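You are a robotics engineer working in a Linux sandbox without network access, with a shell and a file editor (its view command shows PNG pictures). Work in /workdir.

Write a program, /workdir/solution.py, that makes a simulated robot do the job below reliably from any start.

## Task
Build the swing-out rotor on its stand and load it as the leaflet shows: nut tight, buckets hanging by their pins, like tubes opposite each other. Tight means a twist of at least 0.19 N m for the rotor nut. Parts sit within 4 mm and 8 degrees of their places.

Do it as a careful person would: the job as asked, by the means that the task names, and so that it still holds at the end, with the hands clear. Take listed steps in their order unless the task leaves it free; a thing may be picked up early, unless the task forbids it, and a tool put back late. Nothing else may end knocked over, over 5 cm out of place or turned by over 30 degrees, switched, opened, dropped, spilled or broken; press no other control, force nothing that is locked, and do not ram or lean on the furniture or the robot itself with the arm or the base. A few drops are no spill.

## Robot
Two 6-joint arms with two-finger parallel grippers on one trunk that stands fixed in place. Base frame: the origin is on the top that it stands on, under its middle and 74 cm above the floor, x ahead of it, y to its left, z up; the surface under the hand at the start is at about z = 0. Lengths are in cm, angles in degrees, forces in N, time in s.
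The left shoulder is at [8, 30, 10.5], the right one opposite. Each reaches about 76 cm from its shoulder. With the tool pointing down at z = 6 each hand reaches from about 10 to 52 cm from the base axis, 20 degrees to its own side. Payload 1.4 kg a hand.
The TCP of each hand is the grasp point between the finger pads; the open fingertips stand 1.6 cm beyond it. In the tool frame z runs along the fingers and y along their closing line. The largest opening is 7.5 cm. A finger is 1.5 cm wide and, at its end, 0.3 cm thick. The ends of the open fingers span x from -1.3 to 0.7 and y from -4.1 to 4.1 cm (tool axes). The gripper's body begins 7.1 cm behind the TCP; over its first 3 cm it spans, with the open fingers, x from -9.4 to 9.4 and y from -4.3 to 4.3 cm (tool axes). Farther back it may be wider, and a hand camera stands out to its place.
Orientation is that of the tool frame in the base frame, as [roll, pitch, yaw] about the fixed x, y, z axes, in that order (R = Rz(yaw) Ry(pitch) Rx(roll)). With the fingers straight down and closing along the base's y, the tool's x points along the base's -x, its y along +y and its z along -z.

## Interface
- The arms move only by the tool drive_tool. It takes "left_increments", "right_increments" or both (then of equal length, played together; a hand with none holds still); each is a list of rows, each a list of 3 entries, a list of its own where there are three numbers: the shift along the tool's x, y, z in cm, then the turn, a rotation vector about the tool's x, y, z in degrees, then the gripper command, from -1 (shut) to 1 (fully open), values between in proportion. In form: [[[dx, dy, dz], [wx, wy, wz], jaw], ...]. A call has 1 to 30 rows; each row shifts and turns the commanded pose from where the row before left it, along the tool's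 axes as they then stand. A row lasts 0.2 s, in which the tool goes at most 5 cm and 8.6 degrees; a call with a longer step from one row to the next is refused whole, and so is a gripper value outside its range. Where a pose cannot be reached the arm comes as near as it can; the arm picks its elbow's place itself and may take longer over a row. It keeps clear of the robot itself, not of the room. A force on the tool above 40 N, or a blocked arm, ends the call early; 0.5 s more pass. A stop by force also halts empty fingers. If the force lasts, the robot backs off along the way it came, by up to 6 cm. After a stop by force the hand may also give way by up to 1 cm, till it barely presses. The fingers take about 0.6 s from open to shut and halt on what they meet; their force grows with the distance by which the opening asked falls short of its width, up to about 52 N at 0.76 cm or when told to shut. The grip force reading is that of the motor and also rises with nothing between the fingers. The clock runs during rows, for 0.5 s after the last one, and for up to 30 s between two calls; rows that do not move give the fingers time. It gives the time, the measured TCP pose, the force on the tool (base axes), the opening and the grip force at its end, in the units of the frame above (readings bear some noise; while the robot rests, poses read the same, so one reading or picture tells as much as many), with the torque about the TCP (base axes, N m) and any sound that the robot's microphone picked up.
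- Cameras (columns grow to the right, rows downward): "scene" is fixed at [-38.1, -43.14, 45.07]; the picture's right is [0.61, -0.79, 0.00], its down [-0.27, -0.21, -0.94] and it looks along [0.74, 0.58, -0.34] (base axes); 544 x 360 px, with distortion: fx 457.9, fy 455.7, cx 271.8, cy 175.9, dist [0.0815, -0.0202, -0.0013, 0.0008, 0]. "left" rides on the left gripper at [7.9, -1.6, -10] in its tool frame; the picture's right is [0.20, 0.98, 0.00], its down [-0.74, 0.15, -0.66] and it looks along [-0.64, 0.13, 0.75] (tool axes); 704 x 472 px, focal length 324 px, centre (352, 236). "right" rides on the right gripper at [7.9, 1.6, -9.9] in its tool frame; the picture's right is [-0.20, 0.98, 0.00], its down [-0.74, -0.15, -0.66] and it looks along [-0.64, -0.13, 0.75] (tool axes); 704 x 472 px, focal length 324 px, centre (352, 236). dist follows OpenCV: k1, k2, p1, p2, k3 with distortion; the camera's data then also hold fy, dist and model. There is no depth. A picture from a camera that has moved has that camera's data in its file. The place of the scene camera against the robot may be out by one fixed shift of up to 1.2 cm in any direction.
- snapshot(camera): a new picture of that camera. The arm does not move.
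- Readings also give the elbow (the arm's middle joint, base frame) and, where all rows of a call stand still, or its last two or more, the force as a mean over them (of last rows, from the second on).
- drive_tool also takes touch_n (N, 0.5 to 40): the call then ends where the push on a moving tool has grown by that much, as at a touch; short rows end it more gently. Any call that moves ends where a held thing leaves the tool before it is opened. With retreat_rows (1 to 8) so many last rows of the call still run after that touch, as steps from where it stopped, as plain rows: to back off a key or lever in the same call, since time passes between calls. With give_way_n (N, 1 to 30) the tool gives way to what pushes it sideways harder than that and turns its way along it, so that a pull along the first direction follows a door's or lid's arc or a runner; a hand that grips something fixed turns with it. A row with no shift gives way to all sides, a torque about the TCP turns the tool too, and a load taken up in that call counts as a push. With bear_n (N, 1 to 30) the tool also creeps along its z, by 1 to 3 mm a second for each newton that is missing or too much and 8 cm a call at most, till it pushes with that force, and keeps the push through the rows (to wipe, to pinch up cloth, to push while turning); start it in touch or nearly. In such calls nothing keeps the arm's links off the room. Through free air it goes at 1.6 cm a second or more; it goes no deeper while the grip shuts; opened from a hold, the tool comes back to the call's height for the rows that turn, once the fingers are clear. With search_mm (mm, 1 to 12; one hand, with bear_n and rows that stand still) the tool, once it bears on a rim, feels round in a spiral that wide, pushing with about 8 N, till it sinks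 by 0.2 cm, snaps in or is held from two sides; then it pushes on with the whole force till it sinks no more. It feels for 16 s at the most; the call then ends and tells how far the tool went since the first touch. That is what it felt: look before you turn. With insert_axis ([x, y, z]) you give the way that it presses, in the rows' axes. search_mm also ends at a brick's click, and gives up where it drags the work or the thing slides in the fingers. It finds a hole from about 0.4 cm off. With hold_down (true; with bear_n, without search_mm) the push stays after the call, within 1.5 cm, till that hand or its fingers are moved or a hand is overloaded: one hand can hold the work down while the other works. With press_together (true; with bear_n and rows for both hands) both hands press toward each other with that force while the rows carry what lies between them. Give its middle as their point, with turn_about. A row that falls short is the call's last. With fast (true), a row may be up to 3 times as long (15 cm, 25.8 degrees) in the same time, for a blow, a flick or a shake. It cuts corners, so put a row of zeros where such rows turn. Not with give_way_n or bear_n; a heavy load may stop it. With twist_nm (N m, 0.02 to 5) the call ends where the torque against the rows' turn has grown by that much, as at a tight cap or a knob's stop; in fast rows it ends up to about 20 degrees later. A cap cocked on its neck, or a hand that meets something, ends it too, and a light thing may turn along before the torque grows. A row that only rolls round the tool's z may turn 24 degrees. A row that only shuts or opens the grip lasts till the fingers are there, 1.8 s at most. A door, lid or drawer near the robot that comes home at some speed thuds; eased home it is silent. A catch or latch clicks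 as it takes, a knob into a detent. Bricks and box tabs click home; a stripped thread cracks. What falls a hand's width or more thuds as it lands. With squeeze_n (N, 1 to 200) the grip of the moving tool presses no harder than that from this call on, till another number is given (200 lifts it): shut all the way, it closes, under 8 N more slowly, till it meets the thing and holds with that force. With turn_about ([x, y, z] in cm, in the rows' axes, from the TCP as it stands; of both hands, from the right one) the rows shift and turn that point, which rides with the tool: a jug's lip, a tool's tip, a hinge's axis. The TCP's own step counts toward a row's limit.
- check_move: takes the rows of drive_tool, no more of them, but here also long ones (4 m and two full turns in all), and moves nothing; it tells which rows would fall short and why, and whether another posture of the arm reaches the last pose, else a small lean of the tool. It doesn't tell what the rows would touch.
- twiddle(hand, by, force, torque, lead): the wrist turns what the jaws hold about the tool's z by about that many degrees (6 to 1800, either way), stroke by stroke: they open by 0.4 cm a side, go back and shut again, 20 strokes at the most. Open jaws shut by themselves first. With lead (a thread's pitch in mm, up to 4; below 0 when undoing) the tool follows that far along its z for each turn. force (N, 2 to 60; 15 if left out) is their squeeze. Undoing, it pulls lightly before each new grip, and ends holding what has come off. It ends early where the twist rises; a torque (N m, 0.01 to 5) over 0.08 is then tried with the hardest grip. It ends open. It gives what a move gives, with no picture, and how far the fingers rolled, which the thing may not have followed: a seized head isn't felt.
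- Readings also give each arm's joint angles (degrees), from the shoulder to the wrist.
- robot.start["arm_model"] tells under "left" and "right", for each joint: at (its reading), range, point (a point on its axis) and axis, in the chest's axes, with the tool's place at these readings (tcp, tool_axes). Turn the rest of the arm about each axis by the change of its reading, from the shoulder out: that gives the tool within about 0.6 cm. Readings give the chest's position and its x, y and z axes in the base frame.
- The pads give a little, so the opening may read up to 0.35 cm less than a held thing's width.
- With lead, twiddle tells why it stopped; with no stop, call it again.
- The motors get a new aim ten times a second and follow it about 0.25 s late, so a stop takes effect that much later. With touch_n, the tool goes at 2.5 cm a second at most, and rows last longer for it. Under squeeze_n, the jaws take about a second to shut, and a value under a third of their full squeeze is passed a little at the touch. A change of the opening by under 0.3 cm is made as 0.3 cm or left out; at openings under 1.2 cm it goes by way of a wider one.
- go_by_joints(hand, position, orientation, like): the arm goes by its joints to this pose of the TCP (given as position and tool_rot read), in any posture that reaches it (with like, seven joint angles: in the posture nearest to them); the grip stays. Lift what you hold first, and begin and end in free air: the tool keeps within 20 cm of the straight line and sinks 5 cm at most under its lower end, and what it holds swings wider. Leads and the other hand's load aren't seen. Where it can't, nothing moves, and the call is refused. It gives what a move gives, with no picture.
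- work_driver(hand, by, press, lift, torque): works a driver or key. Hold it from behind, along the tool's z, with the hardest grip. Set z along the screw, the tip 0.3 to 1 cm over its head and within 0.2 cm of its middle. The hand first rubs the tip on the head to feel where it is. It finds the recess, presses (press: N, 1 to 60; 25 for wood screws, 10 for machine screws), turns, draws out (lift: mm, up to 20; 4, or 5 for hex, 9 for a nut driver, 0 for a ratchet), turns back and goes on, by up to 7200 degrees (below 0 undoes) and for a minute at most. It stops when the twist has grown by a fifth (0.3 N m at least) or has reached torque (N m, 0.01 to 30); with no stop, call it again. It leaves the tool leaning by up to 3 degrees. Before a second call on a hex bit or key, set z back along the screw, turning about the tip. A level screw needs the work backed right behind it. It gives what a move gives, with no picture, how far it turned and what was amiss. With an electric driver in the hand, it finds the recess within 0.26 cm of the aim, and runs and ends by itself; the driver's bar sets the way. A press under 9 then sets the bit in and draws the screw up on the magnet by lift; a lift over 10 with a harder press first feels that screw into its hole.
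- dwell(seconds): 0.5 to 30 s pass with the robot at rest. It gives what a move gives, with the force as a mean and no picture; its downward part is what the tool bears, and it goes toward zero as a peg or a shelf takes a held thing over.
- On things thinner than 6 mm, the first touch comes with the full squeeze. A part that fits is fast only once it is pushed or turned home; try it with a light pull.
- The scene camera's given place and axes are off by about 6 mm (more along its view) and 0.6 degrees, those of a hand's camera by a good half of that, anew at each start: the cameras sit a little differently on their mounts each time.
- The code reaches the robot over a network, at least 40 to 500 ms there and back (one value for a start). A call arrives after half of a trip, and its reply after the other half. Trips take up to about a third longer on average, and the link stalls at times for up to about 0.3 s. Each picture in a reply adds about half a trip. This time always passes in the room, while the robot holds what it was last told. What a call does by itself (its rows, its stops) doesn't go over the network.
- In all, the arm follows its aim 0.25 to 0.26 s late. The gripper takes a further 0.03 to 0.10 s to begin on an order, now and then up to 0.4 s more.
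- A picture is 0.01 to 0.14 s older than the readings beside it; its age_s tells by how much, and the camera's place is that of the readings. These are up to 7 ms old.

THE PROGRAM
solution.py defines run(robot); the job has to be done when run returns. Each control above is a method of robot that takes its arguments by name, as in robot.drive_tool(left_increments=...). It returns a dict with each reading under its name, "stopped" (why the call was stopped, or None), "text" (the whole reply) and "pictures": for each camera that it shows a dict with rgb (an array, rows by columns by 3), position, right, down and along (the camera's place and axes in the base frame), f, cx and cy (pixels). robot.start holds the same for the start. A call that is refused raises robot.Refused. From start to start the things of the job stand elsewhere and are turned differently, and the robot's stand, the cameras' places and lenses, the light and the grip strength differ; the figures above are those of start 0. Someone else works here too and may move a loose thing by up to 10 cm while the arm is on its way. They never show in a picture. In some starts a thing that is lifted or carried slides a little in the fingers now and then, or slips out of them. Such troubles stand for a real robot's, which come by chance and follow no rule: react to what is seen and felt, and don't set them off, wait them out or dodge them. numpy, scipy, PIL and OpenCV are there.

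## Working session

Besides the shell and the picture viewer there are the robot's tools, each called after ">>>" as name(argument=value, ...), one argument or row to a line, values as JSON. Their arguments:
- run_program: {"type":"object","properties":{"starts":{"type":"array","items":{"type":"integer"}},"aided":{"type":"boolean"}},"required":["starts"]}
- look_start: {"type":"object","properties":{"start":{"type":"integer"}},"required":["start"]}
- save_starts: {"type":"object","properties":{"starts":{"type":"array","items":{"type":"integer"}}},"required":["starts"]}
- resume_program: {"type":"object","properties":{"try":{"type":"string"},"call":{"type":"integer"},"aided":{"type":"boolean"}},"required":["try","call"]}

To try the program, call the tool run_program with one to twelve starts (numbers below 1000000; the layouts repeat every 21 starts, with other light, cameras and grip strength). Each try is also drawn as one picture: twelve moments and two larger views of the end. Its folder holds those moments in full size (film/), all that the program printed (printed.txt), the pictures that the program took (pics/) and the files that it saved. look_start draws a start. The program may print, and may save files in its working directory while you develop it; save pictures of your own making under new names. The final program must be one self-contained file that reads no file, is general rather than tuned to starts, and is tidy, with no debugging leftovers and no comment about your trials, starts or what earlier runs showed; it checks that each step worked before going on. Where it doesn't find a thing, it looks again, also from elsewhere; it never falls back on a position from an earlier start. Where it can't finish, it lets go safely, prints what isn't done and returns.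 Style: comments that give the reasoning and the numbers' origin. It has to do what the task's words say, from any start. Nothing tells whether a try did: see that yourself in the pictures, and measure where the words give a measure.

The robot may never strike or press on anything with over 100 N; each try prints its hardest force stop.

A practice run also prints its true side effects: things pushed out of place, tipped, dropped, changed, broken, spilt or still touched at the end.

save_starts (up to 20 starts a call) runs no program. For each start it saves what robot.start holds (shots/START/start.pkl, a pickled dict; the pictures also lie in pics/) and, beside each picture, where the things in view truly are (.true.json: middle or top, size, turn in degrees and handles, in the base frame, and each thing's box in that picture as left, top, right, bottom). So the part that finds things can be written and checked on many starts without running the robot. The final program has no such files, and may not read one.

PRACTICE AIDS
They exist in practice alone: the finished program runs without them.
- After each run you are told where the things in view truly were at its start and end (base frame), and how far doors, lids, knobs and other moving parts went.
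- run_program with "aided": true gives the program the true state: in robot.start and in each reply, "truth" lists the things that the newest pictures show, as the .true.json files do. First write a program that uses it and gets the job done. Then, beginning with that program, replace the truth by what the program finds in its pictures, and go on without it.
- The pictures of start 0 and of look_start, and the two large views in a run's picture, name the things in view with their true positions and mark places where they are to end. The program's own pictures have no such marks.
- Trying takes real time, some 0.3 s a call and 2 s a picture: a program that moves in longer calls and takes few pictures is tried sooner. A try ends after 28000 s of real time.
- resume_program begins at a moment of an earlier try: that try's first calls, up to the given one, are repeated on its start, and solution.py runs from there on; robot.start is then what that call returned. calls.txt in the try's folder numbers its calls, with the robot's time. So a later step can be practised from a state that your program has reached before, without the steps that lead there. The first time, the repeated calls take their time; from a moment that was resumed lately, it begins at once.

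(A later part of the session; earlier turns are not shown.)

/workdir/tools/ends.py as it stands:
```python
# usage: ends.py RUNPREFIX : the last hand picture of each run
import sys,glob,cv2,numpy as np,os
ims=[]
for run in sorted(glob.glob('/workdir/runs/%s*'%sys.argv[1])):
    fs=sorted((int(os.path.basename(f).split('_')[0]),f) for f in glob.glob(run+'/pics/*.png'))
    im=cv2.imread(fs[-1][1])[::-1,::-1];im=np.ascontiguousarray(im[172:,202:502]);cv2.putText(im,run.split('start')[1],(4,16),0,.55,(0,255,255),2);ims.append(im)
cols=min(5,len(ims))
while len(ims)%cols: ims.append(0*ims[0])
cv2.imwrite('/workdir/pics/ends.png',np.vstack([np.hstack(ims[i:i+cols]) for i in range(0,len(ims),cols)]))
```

>>> run_program(
  starts=[321,322,324,325,326,327,328,329,330,1003,2011,3020],
)

```text
start 321: the program ran to its end; ended at 1820 s after 895 calls; force stops 0; side effects: none; picture: runs/056_start321/film.png
truly, at the start (base frame, cm): rotor stand middle [33.0, 17.5, 6.3], turned 26.0 degrees; collar middle [18.4, 24.1, 0.6], turned 73.0 degrees; rotor middle [25.8, 40.8, 1.3], turned -84.0 degrees; thick washer middle [45.4, 13.6, 0.4], turned -8.0 degrees; swing bucket middle [20.6, 55.3, 4.0], turned -115.0 degrees; tube sleeve middle [57.0, -13.8, 4.3], turned 169.0 degrees; yellow tube middle [37.6, -4.8, 6.6], turned -69.0 degrees; swing bucket middle [32.2, 57.2, 4.0], turned 52.0 degrees; tube sleeve middle [29.9, -24.0, 4.3], turned 17.0 degrees; red tube middle [42.4, -17.1, 6.6], turned -69.0 degrees; swing bucket middle [51.9, 49.0, 4.0], turned 19.0 degrees; tube sleeve middle [8.4, 11.2, 4.3], turned 24.0 degrees; yellow tube middle [39.2, -8.9, 6.6], turned -69.0 degrees; swing bucket middle [44.2, 34.8, 4.0], turned 80.0 degrees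; tube sleeve middle [16.9, 2.0, 4.3], turned -16.0 degrees; red tube middle [40.8, -13.0, 6.6], turned -69.0 degrees
truly, at the end (base frame, cm): rotor stand middle [33.0, 17.5, 6.3], turned 25.0 degrees; rotor middle [33.0, 17.5, 9.1], turned -158.0 degrees; thick washer middle [32.9, 17.6, 10.8], turned -66.0 degrees; swing bucket middle [35.4, 11.6, 6.7], turned 112.0 degrees; tube sleeve middle [30.7, 23.5, 7.8], turned -116.0 degrees; yellow tube middle [35.2, 11.6, 10.1], turned -48.0 degrees; swing bucket middle [38.9, 19.8, 6.7], turned 22.0 degrees; tube sleeve middle [26.9, 15.1, 7.8], turned 14.0 degrees; red tube middle [26.9, 15.1, 10.1], turned -25.0 degrees; swing bucket middle [30.7, 23.5, 6.7], turned -69.0 degrees; tube sleeve middle [35.3, 11.6, 7.8], turned 39.0 degrees; yellow tube middle [30.7, 23.5, 10.1], turned -29.0 degrees; swing bucket middle [26.9, 15.2, 6.7], turned 22.0 degrees; tube sleeve middle [38.9, 19.8, 7.8], turned 39.0 degrees; red tube middle [38.9, 19.8, 10.1], turned -21.0 degrees; rotor nut middle [33.0, 17.5, 12.1], turned 117.0 degrees
the sleeve does not go into its place
The rotor is built and loaded.

start 322: the program ran to its end; ended at 2001 s after 923 calls; force stops 0; side effects: none; picture: runs/056_start322/film.png
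truly, at the start (base frame, cm): rotor stand middle [33.2, 14.5, 6.3], turned 75.0 degrees; collar middle [22.4, -2.9, 0.6], turned -87.0 degrees; rotor middle [26.9, 33.6, 1.3], turned -103.0 degrees; thick washer middle [24.3, -21.2, 0.4], turned -160.0 degrees; swing bucket middle [26.9, 47.8, 4.0], turned 127.0 degrees; tube sleeve middle [29.4, 2.8, 4.3], turned -85.0 degrees; yellow tube middle [40.4, -6.8, 6.6], turned -99.0 degrees; swing bucket middle [35.9, 54.5, 4.0], turned -42.0 degrees; tube sleeve middle [9.5, -8.9, 4.3], turned 8.0 degrees; red tube middle [38.3, -19.8, 6.6], turned -99.0 degrees; swing bucket middle [45.5, 39.8, 4.0], turned -114.0 degrees; tube sleeve middle [16.6, 7.0, 4.3], turned -50.0 degrees; yellow tube middle [39.7, -11.2, 6.6], turned -99.0 degrees; swing bucket middle [40.9, 27.5, 4.0], turned -10.0 degrees; tube sleeve middle [30.8, -4.3, 4.3], turned 141.0 degrees; red tube middle [39.0, -15.5, 6.6], turned -99.0 degrees
truly, at the end (base frame, cm): rotor stand middle [33.2, 14.6, 6.3], turned 75.0 degrees; rotor middle [33.2, 14.6, 9.1], turned -108.0 degrees; thick washer middle [33.2, 14.5, 10.8], turned -114.0 degrees; swing bucket middle [39.3, 12.6, 6.7], turned -18.0 degrees; tube sleeve middle [39.3, 12.6, 7.8], turned -25.0 degrees; yellow tube middle [39.2, 12.6, 10.1], turned -56.0 degrees; swing bucket middle [35.2, 20.6, 6.7], turned -108.0 degrees; tube sleeve middle [31.3, 8.3, 7.8], turned 48.0 degrees; red tube middle [35.2, 20.6, 10.1], turned -57.0 degrees; swing bucket middle [27.1, 16.6, 6.7], turned 162.0 degrees; tube sleeve middle [27.1, 16.6, 7.8], turned 157.0 degrees; yellow tube middle [27.1, 16.6, 10.1], turned -78.0 degrees; swing bucket middle [31.3, 8.4, 6.7], turned -108.0 degrees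; tube sleeve middle [35.2, 20.6, 7.8], turned -179.0 degrees; red tube middle [31.2, 8.3, 10.1], turned -130.0 degrees; rotor nut middle [33.2, 14.6, 12.1], turned 29.0 degrees
the nut has slipped out of the fingers
the sleeve has slipped out of the fingers
The rotor is built and loaded.

start 324: the program ran to its end; ended at 1789 s after 903 calls; force stops 0; side effects: none; picture: runs/056_start324/film.png
truly, at the start (base frame, cm): rotor stand middle [39.9, 17.5, 6.3], turned -77.0 degrees; collar middle [22.6, 19.7, 0.6], turned 104.0 degrees; rotor middle [30.5, 35.0, 1.3], turned -90.0 degrees; thick washer middle [29.3, 5.5, 0.4], turned -5.0 degrees; tube sleeve middle [10.4, 2.3, 4.3], turned 121.0 degrees; yellow tube middle [39.3, 4.0, 6.6], turned -96.0 degrees; swing bucket middle [25.2, 53.6, 4.0], turned -63.0 degrees; red tube middle [37.9, -9.1, 6.6], turned -96.0 degrees; swing bucket middle [46.6, 43.1, 4.0], turned -81.0 degrees; tube sleeve middle [14.0, 12.6, 4.3], turned 169.0 degrees; yellow tube middle [38.8, -0.3, 6.6], turned -96.0 degrees; swing bucket middle [44.8, 31.3, 4.0], turned 2.0 degrees; tube sleeve middle [40.5, -20.3, 4.3], turned 80.0 degrees; red tube middle [38.4, -4.7, 6.6], turned -96.0 degrees; rotor nut middle [24.7, -10.6, 0.9], turned -55.0 degrees; leaflet middle [63.6, 13.4, 13.3], turned -93.0 degrees
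truly, at the end (base frame, cm): rotor stand middle [39.9, 17.6, 6.3], turned -77.0 degrees; rotor middle [39.9, 17.5, 9.1], turned -79.0 degrees; thick washer middle [39.9, 17.5, 10.8], turned 47.0 degrees; swing bucket middle [46.2, 18.7, 6.7], turned 11.0 degrees; tube sleeve middle [41.1, 11.3, 7.8], turned 171.0 degrees; yellow tube middle [46.1, 18.8, 10.1], turned -44.0 degrees; swing bucket middle [41.1, 11.3, 6.7], turned -79.0 degrees; tube sleeve middle [38.7, 23.9, 7.8], turned 156.0 degrees; red tube middle [38.6, 23.9, 10.1], turned -59.0 degrees; tube sleeve middle [46.2, 18.8, 7.8], turned -170.0 degrees; yellow tube middle [33.5, 16.3, 10.1], turned -70.0 degrees; swing bucket middle [38.7, 23.8, 6.7], turned -79.0 degrees; tube sleeve middle [33.6, 16.3, 7.8], turned 171.0 degrees; red tube middle [41.1, 11.3, 10.1], turned -81.0 degrees; rotor nut middle [39.9, 17.6, 12.1], turned -8.0 degrees
The rotor is built and loaded.

start 325: the program ran to its end; ended at 1765 s after 896 calls; force stops 0; side effects: none; picture: runs/056_start325/film.png
truly, at the start (base frame, cm): rotor stand middle [30.1, 2.3, 6.3], turned -35.0 degrees; collar middle [31.2, -21.5, 0.6], turned -89.0 degrees; rotor middle [29.4, 24.1, 1.3], turned 25.0 degrees; swing bucket middle [15.4, 45.0, 4.0], turned 152.0 degrees; tube sleeve middle [17.7, -30.4, 4.3], turned 36.0 degrees; yellow tube middle [49.5, -11.8, 6.6], turned -106.0 degrees; swing bucket middle [42.5, 44.8, 4.0], turned 100.0 degrees; tube sleeve middle [37.9, -11.0, 4.3], turned 137.0 degrees; red tube middle [45.8, -24.5, 6.6], turned -106.0 degrees; swing bucket middle [51.6, 32.3, 4.0], turned 46.0 degrees; tube sleeve middle [25.3, -35.5, 4.3], turned -177.0 degrees; yellow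 tube middle [48.3, -16.0, 6.6], turned -106.0 degrees; swing bucket middle [44.0, 15.8, 4.0], turned -6.0 degrees; tube sleeve middle [55.4, -37.4, 4.3], turned 142.0 degrees; red tube middle [47.1, -20.2, 6.6], turned -106.0 degrees; tube holder middle [47.7, -18.1, 3.5], turned -106.0 degrees
truly, at the end (base frame, cm): rotor stand middle [30.1, 2.3, 6.3], turned -35.0 degrees; rotor middle [30.1, 2.3, 9.1], turned -37.0 degrees; thick washer middle [30.1, 2.3, 10.8], turned 160.0 degrees; swing bucket middle [35.2, -1.7, 6.7], turned -37.0 degrees; tube sleeve middle [26.3, -2.8, 7.8], turned 130.0 degrees; yellow tube middle [35.1, -1.8, 10.1], turned -91.0 degrees; swing bucket middle [26.3, -2.8, 6.7], turned 53.0 degrees; tube sleeve middle [35.2, -1.7, 7.8], turned 161.0 degrees; red tube middle [34.0, 7.3, 10.1], turned -74.0 degrees; tube sleeve middle [34.0, 7.3, 7.8], turned -161.0 degrees; yellow tube middle [25.0, 6.2, 10.1], turned -63.0 degrees; swing bucket middle [34.1, 7.3, 6.7], turned 52.0 degrees; red tube middle [26.3, -2.9, 10.1], turned -98.0 degrees; rotor nut middle [30.1, 2.3, 12.1], turned 117.0 degrees
the rotor is not where it was
the bucket has slipped out of the fingers
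the sleeve does not go into its place
The rotor is built and loaded.

start 326: the program ran to its end; ended at 1690 s after 848 calls; force stops 0; side effects: none; picture: runs/056_start326/film.png
truly, at the start (base frame, cm): rotor stand middle [38.0, 14.9, 6.3], turned 122.0 degrees; collar middle [22.2, -5.4, 0.6], turned 22.0 degrees; rotor middle [49.9, 27.9, 1.3], turned -135.0 degrees; thick washer middle [13.9, -3.8, 0.4], turned -154.0 degrees; swing bucket middle [58.8, 42.5, 4.0], turned -80.0 degrees; tube sleeve middle [21.5, 28.9, 4.3], turned -93.0 degrees; yellow tube middle [40.7, -4.4, 6.6], turned -134.0 degrees; swing bucket middle [73.5, 36.6, 4.0], turned -17.0 degrees; tube sleeve middle [47.3, 8.3, 4.3], turned 44.0 degrees; red tube middle [31.6, -14.0, 6.6], turned -134.0 degrees; swing bucket middle [73.2, 25.4, 4.0], turned 24.0 degrees; tube sleeve middle [21.0, -17.1, 4.3], turned -149.0 degrees; yellow tube middle [37.7, -7.6, 6.6], turned -134.0 degrees; swing bucket middle [62.1, 20.9, 4.0], turned -113.0 degrees; tube sleeve middle [2.9, -14.5, 4.3], turned -5.0 degrees; red tube middle [34.7, -10.8, 6.6], turned -134.0 degrees
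truly, at the end (base frame, cm): rotor stand middle [38.0, 14.9, 6.3], turned 122.0 degrees; rotor middle [38.0, 14.9, 9.1], turned -149.0 degrees; thick washer middle [38.0, 14.9, 10.8], turned -104.0 degrees; swing bucket middle [41.3, 9.4, 6.7], turned -59.0 degrees; tube sleeve middle [41.3, 9.5, 7.8], turned -162.0 degrees; yellow tube middle [41.3, 9.5, 10.1], turned -110.0 degrees; swing bucket middle [34.8, 20.4, 6.7], turned -59.0 degrees; tube sleeve middle [32.6, 11.6, 7.8], turned 25.0 degrees; red tube middle [32.7, 11.6, 10.1], turned -93.0 degrees; swing bucket middle [32.6, 11.5, 6.7], turned 32.0 degrees; tube sleeve middle [34.7, 20.4, 7.8], turned -94.0 degrees; yellow tube middle [34.7, 20.4, 10.1], turned -96.0 degrees; swing bucket middle [43.5, 18.3, 6.7], turned -149.0 degrees; tube sleeve middle [43.4, 18.3, 7.8], turned 96.0 degrees; red tube middle [43.4, 18.3, 10.1], turned -101.0 degrees; rotor nut middle [38.0, 14.9, 12.1], turned 12.0 degrees
The rotor is built and loaded.

start 327: the program ran to its end; ended at 1917 s after 783 calls; force stops 0; side effects: none; picture: runs/056_start327/film.png
truly, at the start (base frame, cm): rotor stand middle [27.1, 16.4, 6.3], turned 153.0 degrees; collar middle [25.3, -26.1, 0.6], turned -79.0 degrees; rotor middle [23.6, 36.8, 1.3], turned -93.0 degrees; thick washer middle [38.1, 2.4, 0.4], turned 100.0 degrees; swing bucket middle [12.0, 58.4, 4.0], turned 147.0 degrees; tube sleeve middle [23.8, -5.3, 4.3], turned -175.0 degrees; yellow tube middle [33.9, -10.5, 6.6], turned -83.0 degrees; swing bucket middle [29.0, 49.5, 4.0], turned -71.0 degrees; tube sleeve middle [47.1, -24.4, 4.3], turned -103.0 degrees; red tube middle [35.5, -23.6, 6.6], turned -83.0 degrees; swing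 bucket middle [47.4, 41.0, 4.0], turned 81.0 degrees; tube sleeve middle [12.3, 4.5, 4.3], turned 14.0 degrees; yellow tube middle [34.4, -14.8, 6.6], turned -83.0 degrees; swing bucket middle [37.7, 31.4, 4.0], turned -37.0 degrees; tube sleeve middle [46.5, 4.8, 4.3], turned 107.0 degrees; red tube middle [35.0, -19.2, 6.6], turned -83.0 degrees
truly, at the end (base frame, cm): rotor stand middle [27.1, 16.4, 6.3], turned 153.0 degrees; rotor middle [27.1, 16.4, 9.1], turned -120.0 degrees; thick washer middle [27.2, 16.4, 10.8], turned 141.0 degrees; swing bucket middle [32.7, 13.3, 6.7], turned -31.0 degrees; tube sleeve middle [23.9, 10.8, 7.8], turned -163.0 degrees; yellow tube middle [32.7, 13.4, 10.1], turned -64.0 degrees; swing bucket middle [23.9, 10.8, 6.7], turned -120.0 degrees; tube sleeve middle [21.7, 19.7, 7.8], turned -73.0 degrees; red tube middle [30.5, 22.0, 10.1], turned -45.0 degrees; swing bucket middle [21.7, 19.7, 6.7], turned -30.0 degrees; tube sleeve middle [32.7, 13.3, 7.8], turned 55.0 degrees; yellow tube middle [21.8, 19.7, 10.1], turned -34.0 degrees; swing bucket middle [30.4, 21.9, 6.7], turned 60.0 degrees; tube sleeve middle [30.5, 22.0, 7.8], turned 121.0 degrees; red tube middle [23.8, 10.9, 10.1], turned -80.0 degrees; rotor nut middle [27.1, 16.4, 12.1], turned 70.0 degrees
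the rotor has slipped out of the fingers
The rotor is built and loaded.

start 328: the program ran to its end; ended at 1794 s after 839 calls; force stops 0; side effects: none; picture: runs/056_start328/film.png
truly, at the start (base frame, cm): rotor stand middle [36.8, 11.1, 6.3], turned -173.0 degrees; collar middle [10.7, 18.0, 0.6], turned 28.0 degrees; rotor middle [24.9, 31.8, 1.3], turned -92.0 degrees; thick washer middle [51.0, 3.5, 0.4], turned -105.0 degrees; swing bucket middle [8.8, 49.9, 4.0], turned -64.0 degrees; tube sleeve middle [13.8, -14.2, 4.3], turned 133.0 degrees; yellow tube middle [39.8, -3.3, 6.6], turned -71.0 degrees; swing bucket middle [42.1, 60.1, 4.0], turned 137.0 degrees; red tube middle [44.2, -15.7, 6.6], turned -71.0 degrees; swing bucket middle [41.0, 43.7, 4.0], turned -100.0 degrees; tube sleeve middle [12.2, -1.8, 4.3], turned 99.0 degrees; yellow tube middle [41.2, -7.4, 6.6], turned -71.0 degrees; swing bucket middle [49.6, 27.0, 4.0], turned 7.0 degrees; tube sleeve middle [34.0, -24.5, 4.3], turned -38.0 degrees; red tube middle [42.7, -11.6, 6.6], turned -71.0 degrees; rotor nut middle [22.4, -1.4, 0.9], turned -26.0 degrees
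truly, at the end (base frame, cm): rotor stand middle [36.8, 11.1, 6.3], turned -173.0 degrees; rotor middle [36.8, 11.1, 9.1], turned -176.0 degrees; thick washer middle [36.7, 11.2, 10.8], turned -55.0 degrees; swing bucket middle [43.2, 11.6, 6.7], turned -176.0 degrees; tube sleeve middle [37.2, 4.7, 7.8], turned -171.0 degrees; yellow tube middle [43.2, 11.7, 10.1], turned -54.0 degrees; swing bucket middle [30.4, 10.8, 6.7], turned 4.0 degrees; tube sleeve middle [30.5, 10.7, 7.8], turned -26.0 degrees; red tube middle [36.4, 17.4, 10.1], turned -32.0 degrees; swing bucket middle [37.3, 4.7, 6.7], turned 94.0 degrees; tube sleeve middle [43.2, 11.6, 7.8], turned 152.0 degrees; yellow tube middle [30.5, 10.7, 10.1], turned -63.0 degrees; swing bucket middle [36.4, 17.5, 6.7], turned -86.0 degrees; tube sleeve middle [36.4, 17.5, 7.8], turned 58.0 degrees; red tube middle [37.2, 4.7, 10.1], turned -50.0 degrees; rotor nut middle [36.8, 11.1, 12.1], turned 10.0 degrees
The rotor is built and loaded.

start 329: the program ran to its end; ended at 1429 s after 749 calls; force stops 0; side effects: none; picture: runs/056_start329/film.png
truly, at the start (base frame, cm): rotor stand middle [28.2, 28.4, 6.3], turned 149.0 degrees; rotor middle [21.8, 47.4, 1.3], turned -179.0 degrees; thick washer middle [13.1, -4.8, 0.4], turned -169.0 degrees; swing bucket middle [12.7, 60.7, 4.0], turned 139.0 degrees; tube sleeve middle [46.9, -17.9, 4.3], turned 67.0 degrees; swing bucket middle [36.0, 61.2, 4.0], turned 23.0 degrees; tube sleeve middle [27.1, 5.4, 4.3], turned 73.0 degrees; red tube middle [40.0, -8.6, 6.6], turned -91.0 degrees; swing bucket middle [51.1, 64.5, 4.0], turned 54.0 degrees; tube sleeve middle [42.6, 20.8, 4.3], turned 88.0 degrees; yellow tube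 middle [40.2, 0.2, 6.6], turned -91.0 degrees; swing bucket middle [43.3, 41.5, 4.0], turned -1.0 degrees; tube sleeve middle [19.0, 14.0, 4.3], turned 32.0 degrees; red tube middle [40.1, -4.2, 6.6], turned -91.0 degrees; rotor nut middle [28.6, -2.9, 0.9], turned 166.0 degrees; leaflet middle [59.9, 18.3, 13.3], turned -90.0 degrees
truly, at the end (base frame, cm): rotor stand middle [28.2, 28.4, 6.3], turned 149.0 degrees; rotor middle [28.2, 28.4, 9.1], turned 150.0 degrees; thick washer middle [28.2, 28.4, 10.8], turned -92.0 degrees; swing bucket middle [33.8, 25.3, 6.7], turned -30.0 degrees; tube sleeve middle [22.6, 31.5, 7.8], turned 173.0 degrees; yellow tube middle [33.7, 25.3, 10.1], turned -42.0 degrees; swing bucket middle [25.1, 22.8, 6.7], turned -120.0 degrees; tube sleeve middle [31.3, 34.0, 7.8], turned 136.0 degrees; red tube middle [25.1, 22.7, 10.1], turned -49.0 degrees; swing bucket middle [22.6, 31.5, 6.7], turned -30.0 degrees; tube sleeve middle [25.1, 22.7, 7.8], turned 87.0 degrees; yellow tube middle [22.6, 31.4, 10.1], turned -37.0 degrees; swing bucket middle [31.4, 34.0, 6.7], turned 60.0 degrees; tube sleeve middle [33.7, 25.3, 7.8], turned 68.0 degrees; red tube middle [31.3, 33.9, 10.1], turned -27.0 degrees; rotor nut middle [28.2, 28.4, 12.1], turned -121.0 degrees
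The rotor is built and loaded.

start 330: the program ran to its end; ended at 2005 s after 854 calls; force stops 0; side effects: none; picture: runs/056_start330/film.png
truly, at the start (base frame, cm): rotor stand middle [40.2, 14.9, 6.3], turned -41.0 degrees; rotor middle [27.8, 39.2, 1.3], turned -99.0 degrees; thick washer middle [21.6, -1.4, 0.4], turned -33.0 degrees; swing bucket middle [11.8, 48.5, 4.0], turned -1.0 degrees; tube sleeve middle [21.8, -14.1, 4.3], turned -115.0 degrees; yellow tube middle [43.9, -3.6, 6.6], turned -92.0 degrees; swing bucket middle [37.8, 58.6, 4.0], turned -33.0 degrees; tube sleeve middle [20.6, 20.9, 4.3], turned -39.0 degrees; red tube middle [43.5, -16.8, 6.6], turned -92.0 degrees; swing bucket middle [46.9, 53.7, 4.0], turned 95.0 degrees; tube sleeve middle [26.9, 12.9, 4.3], turned 69.0 degrees; yellow tube middle [43.8, -8.0, 6.6], turned -92.0 degrees; swing bucket middle [48.6, 41.5, 4.0], turned 39.0 degrees; tube sleeve middle [26.3, 5.5, 4.3], turned -171.0 degrees; red tube middle [43.6, -12.4, 6.6], turned -92.0 degrees; rotor nut middle [14.6, -3.9, 0.9], turned -99.0 degrees
truly, at the end (base frame, cm): rotor stand middle [40.2, 15.0, 6.3], turned -41.0 degrees; rotor middle [40.2, 15.0, 9.1], turned -131.0 degrees; thick washer middle [40.2, 15.0, 10.8], turned 11.0 degrees; swing bucket middle [45.1, 10.9, 6.7], turned -41.0 degrees; tube sleeve middle [35.4, 19.3, 7.8], turned -63.0 degrees; yellow tube middle [45.0, 11.0, 10.1], turned -73.0 degrees; swing bucket middle [44.4, 19.8, 6.7], turned -131.0 degrees; tube sleeve middle [45.1, 10.9, 7.8], turned -75.0 degrees; red tube middle [35.8, 10.1, 10.1], turned -58.0 degrees; swing bucket middle [35.5, 19.2, 6.7], turned -41.0 degrees; tube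 sleeve middle [44.4, 19.9, 7.8], turned 98.0 degrees; yellow tube middle [35.4, 19.3, 10.1], turned -77.0 degrees; swing bucket middle [35.9, 10.2, 6.7], turned 49.0 degrees; tube sleeve middle [35.9, 10.1, 7.8], turned -159.0 degrees; red tube middle [44.5, 19.8, 10.1], turned -52.0 degrees; rotor nut middle [40.2, 15.0, 12.1], turned -62.0 degrees
the stand is not where it was
the bucket has slipped out of the fingers
The rotor is built and loaded.

start 1003: the program ran to its end; ended at 1731 s after 819 calls; force stops 0; side effects: none; picture: runs/056_start1003/film.png
truly, at the start (base frame, cm): rotor stand middle [36.9, 15.0, 6.3], turned 83.0 degrees; collar middle [18.0, 33.2, 0.6], turned 171.0 degrees; rotor middle [32.1, 41.8, 1.3], turned -88.0 degrees; thick washer middle [16.9, 10.4, 0.4], turned 18.0 degrees; swing bucket middle [12.6, 48.6, 4.0], turned -13.0 degrees; tube sleeve middle [55.8, -7.5, 4.3], turned 71.0 degrees; yellow tube middle [34.8, -7.5, 6.6], turned -55.0 degrees; swing bucket middle [24.8, 57.0, 4.0], turned 51.0 degrees; tube sleeve middle [21.4, -23.6, 4.3], turned -158.0 degrees; red tube middle [42.4, -18.3, 6.6], turned -55.0 degrees; swing bucket middle [54.7, 48.5, 4.0], turned 10.0 degrees; tube sleeve middle [20.5, 21.2, 4.3], turned -162.0 degrees; yellow tube middle [37.3, -11.1, 6.6], turned -55.0 degrees; swing bucket middle [45.7, 35.6, 4.0], turned 14.0 degrees; tube sleeve middle [48.8, 3.6, 4.3], turned 145.0 degrees; red tube middle [39.9, -14.7, 6.6], turned -55.0 degrees
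truly, at the end (base frame, cm): rotor stand middle [36.9, 15.0, 6.3], turned 82.0 degrees; rotor middle [36.9, 15.0, 9.1], turned -100.0 degrees; thick washer middle [36.9, 15.0, 10.8], turned 46.0 degrees; swing bucket middle [43.3, 14.0, 6.7], turned 170.0 degrees; tube sleeve middle [30.7, 16.2, 7.8], turned 111.0 degrees; yellow tube middle [43.3, 14.1, 10.0], turned -22.0 degrees; swing bucket middle [36.0, 8.7, 6.7], turned -100.0 degrees; tube sleeve middle [38.1, 21.3, 7.8], turned -105.0 degrees; red tube middle [38.2, 21.3, 10.1], turned -35.0 degrees; swing bucket middle [30.7, 16.1, 6.7], turned -10.0 degrees; tube sleeve middle [43.3, 14.1, 7.8], turned 165.0 degrees; yellow tube middle [30.8, 16.1, 10.1], turned -37.0 degrees; swing bucket middle [38.1, 21.3, 6.7], turned -100.0 degrees; tube sleeve middle [36.0, 8.7, 7.8], turned 125.0 degrees; red tube middle [36.0, 8.6, 10.1], turned -26.0 degrees; rotor nut middle [36.9, 15.0, 12.1], turned -39.0 degrees
The rotor is built and loaded.

start 2011: the program ran to its end; ended at 1683 s after 881 calls; force stops 0; side effects: none; picture: runs/056_start2011/film.png
truly, at the start (base frame, cm): rotor stand middle [36.9, 15.0, 6.3], turned 83.0 degrees; rotor middle [32.1, 41.8, 1.3], turned -88.0 degrees; swing bucket middle [12.6, 48.6, 4.0], turned -13.0 degrees; tube sleeve middle [55.8, -7.5, 4.3], turned 71.0 degrees; tube sleeve middle [21.4, -23.6, 4.3], turned -158.0 degrees; red tube middle [42.4, -18.3, 6.6], turned -55.0 degrees; swing bucket middle [54.7, 48.5, 4.0], turned 10.0 degrees; tube sleeve middle [20.5, 21.2, 4.3], turned -162.0 degrees; yellow tube middle [37.3, -11.1, 6.6], turned -55.0 degrees; swing bucket middle [45.7, 35.6, 4.0], turned 14.0 degrees;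 tube sleeve middle [48.8, 3.6, 4.3], turned 145.0 degrees; red tube middle [39.9, -14.7, 6.6], turned -55.0 degrees; rotor nut middle [13.7, -11.8, 0.9], turned -91.0 degrees; tube holder middle [38.6, -12.9, 3.5], turned -55.0 degrees; leaflet middle [66.2, 19.6, 13.3], turned -89.0 degrees
truly, at the end (base frame, cm): rotor stand middle [36.9, 15.0, 6.3], turned 82.0 degrees; rotor middle [36.9, 15.0, 9.1], turned -98.0 degrees; thick washer middle [36.9, 15.0, 10.8], turned 43.0 degrees; swing bucket middle [43.3, 14.1, 6.7], turned 172.0 degrees; tube sleeve middle [30.6, 15.8, 7.8], turned 126.0 degrees; yellow tube middle [43.4, 14.2, 10.1], turned -35.0 degrees; swing bucket middle [35.9, 8.7, 6.7], turned -99.0 degrees; tube sleeve middle [38.0, 21.3, 7.8], turned -97.0 degrees; red tube middle [38.1, 21.3, 10.1], turned -57.0 degrees; swing bucket middle [30.6, 15.8, 6.7], turned -8.0 degrees; tube sleeve middle [43.3, 14.2, 7.8], turned 163.0 degrees; yellow tube middle [30.6, 15.8, 10.1], turned -36.0 degrees; swing bucket middle [37.9, 21.3, 6.7], turned -99.0 degrees; tube sleeve middle [35.8, 8.7, 7.8], turned 134.0 degrees; red tube middle [35.8, 8.6, 10.1], turned -22.0 degrees; rotor nut middle [36.9, 15.0, 12.1], turned -35.0 degrees
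the washer is not where it was
The rotor is built and loaded.

start 3020: the program ran to its end; ended at 1604 s after 837 calls; force stops 0; side effects: none; picture: runs/056_start3020/film.png
truly, at the start (base frame, cm): rotor stand middle [34.0, 14.0, 6.3], turned 105.0 degrees; collar middle [22.3, 27.6, 0.6], turned -160.0 degrees; rotor middle [27.0, 41.0, 1.3], turned -91.0 degrees; thick washer middle [26.0, -16.8, 0.4], turned 161.0 degrees; swing bucket middle [15.4, 58.3, 4.0], turned 137.0 degrees; tube sleeve middle [15.6, 6.4, 4.3], turned -157.0 degrees; yellow tube middle [33.9, 1.9, 6.6], turned -81.0 degrees; tube sleeve middle [33.0, -19.2, 4.3], turned -67.0 degrees; red tube middle [36.0, -11.1, 6.6], turned -81.0 degrees; swing bucket middle [40.8, 52.1, 4.0], turned -54.0 degrees; tube sleeve middle [19.4, -19.0, 4.3], turned 121.0 degrees; yellow tube middle [34.6, -2.4, 6.6], turned -81.0 degrees; swing bucket middle [45.3, 27.8, 4.0], turned -89.0 degrees; tube sleeve middle [46.0, -3.5, 4.3], turned 176.0 degrees; red tube middle [35.3, -6.8, 6.6], turned -81.0 degrees; rotor nut middle [11.4, -0.5, 0.9], turned 50.0 degrees
truly, at the end (base frame, cm): rotor stand middle [34.0, 14.0, 6.3], turned 105.0 degrees; rotor middle [34.0, 14.0, 9.1], turned -168.0 degrees; thick washer middle [33.9, 14.0, 10.8], turned 159.0 degrees; swing bucket middle [40.3, 15.3, 6.7], turned 12.0 degrees; tube sleeve middle [40.3, 15.3, 7.8], turned -116.0 degrees; yellow tube middle [40.3, 15.2, 10.1], turned -44.0 degrees; swing bucket middle [27.7, 12.6, 6.7], turned -168.0 degrees; tube sleeve middle [32.7, 20.3, 7.8], turned -27.0 degrees; red tube middle [32.7, 20.4, 10.1], turned -50.0 degrees; swing bucket middle [32.7, 20.3,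 6.7], turned -78.0 degrees; tube sleeve middle [35.4, 7.7, 7.8], turned 155.0 degrees; yellow tube middle [27.7, 12.7, 10.1], turned -80.0 degrees; swing bucket middle [35.4, 7.8, 6.7], turned -78.0 degrees; tube sleeve middle [27.7, 12.6, 7.8], turned -146.0 degrees; red tube middle [35.4, 7.7, 10.1], turned -67.0 degrees; rotor nut middle [34.0, 14.0, 12.1], turned 84.0 degrees
The rotor is built and loaded.
```

```bash
cd /workdir; python3 tools/ends.py 056; cmp solution.py old/solution_v4.py && echo same; awk 'length>100' solution.py | wc -l; grep -n -i "open(\|pickle\|imwrite\|truth\|debug\|todo\|start [0-9]\|earlier run\|trial" solution.py; grep -n "print(" solution.py; head -c 600 runs/056_start321/calls.txt
```

```text
same
0
2644:                print(trouble)
2656:                print(f"a {thing.shape.name} does not look right")
2691:        print("The rotor is built and loaded.")
2693:        print(f"Given up: {reason}. Not done: {', '.join(job.undone())}.")
1 0.8 s go_by_joints
2 3.8 s drive_tool
3 3.9 s snapshot
4 6.0 s drive_tool
5 6.1 s snapshot
6 8.2 s drive_tool
7 8.3 s snapshot
8 12.9 s drive_tool
9 13.0 s snapshot
10 15.3 s drive_tool
11 15.4 s snapshot
12 17.9 s drive_tool
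13 18.0 s snapshot
14 20.7 s drive_tool
15 20.8 s snapshot
16 21.7 s go_by_joints
17 24.5 s drive_tool
18 24.6 s snapshot
19 27.1 s drive_tool
20 27.2 s snapshot
21 29.8 s drive_tool
22 29.9 s snapshot
23 33.2 s drive_tool
24 33.3 s snapshot
25 36.4 s drive_tool
26 36.5 s snapshot
27 38.2 s drive_tool
28 38.3 s snapshot
29 59.1 s drive_tool
30 59.2 s snapshot
31 61.5 s 
```

View /workdir/pics/ends.png

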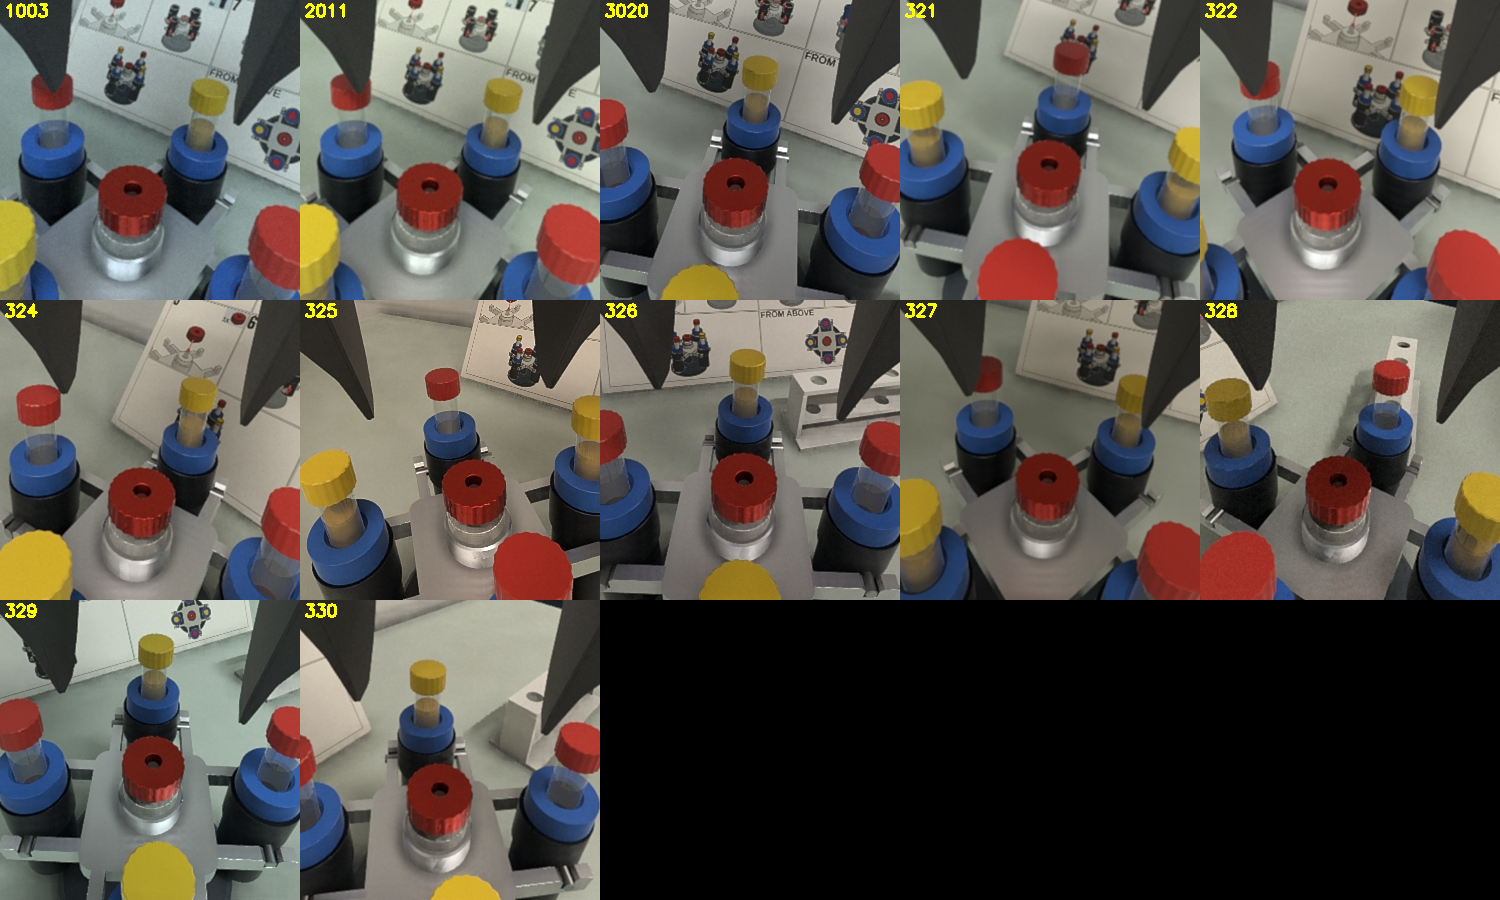

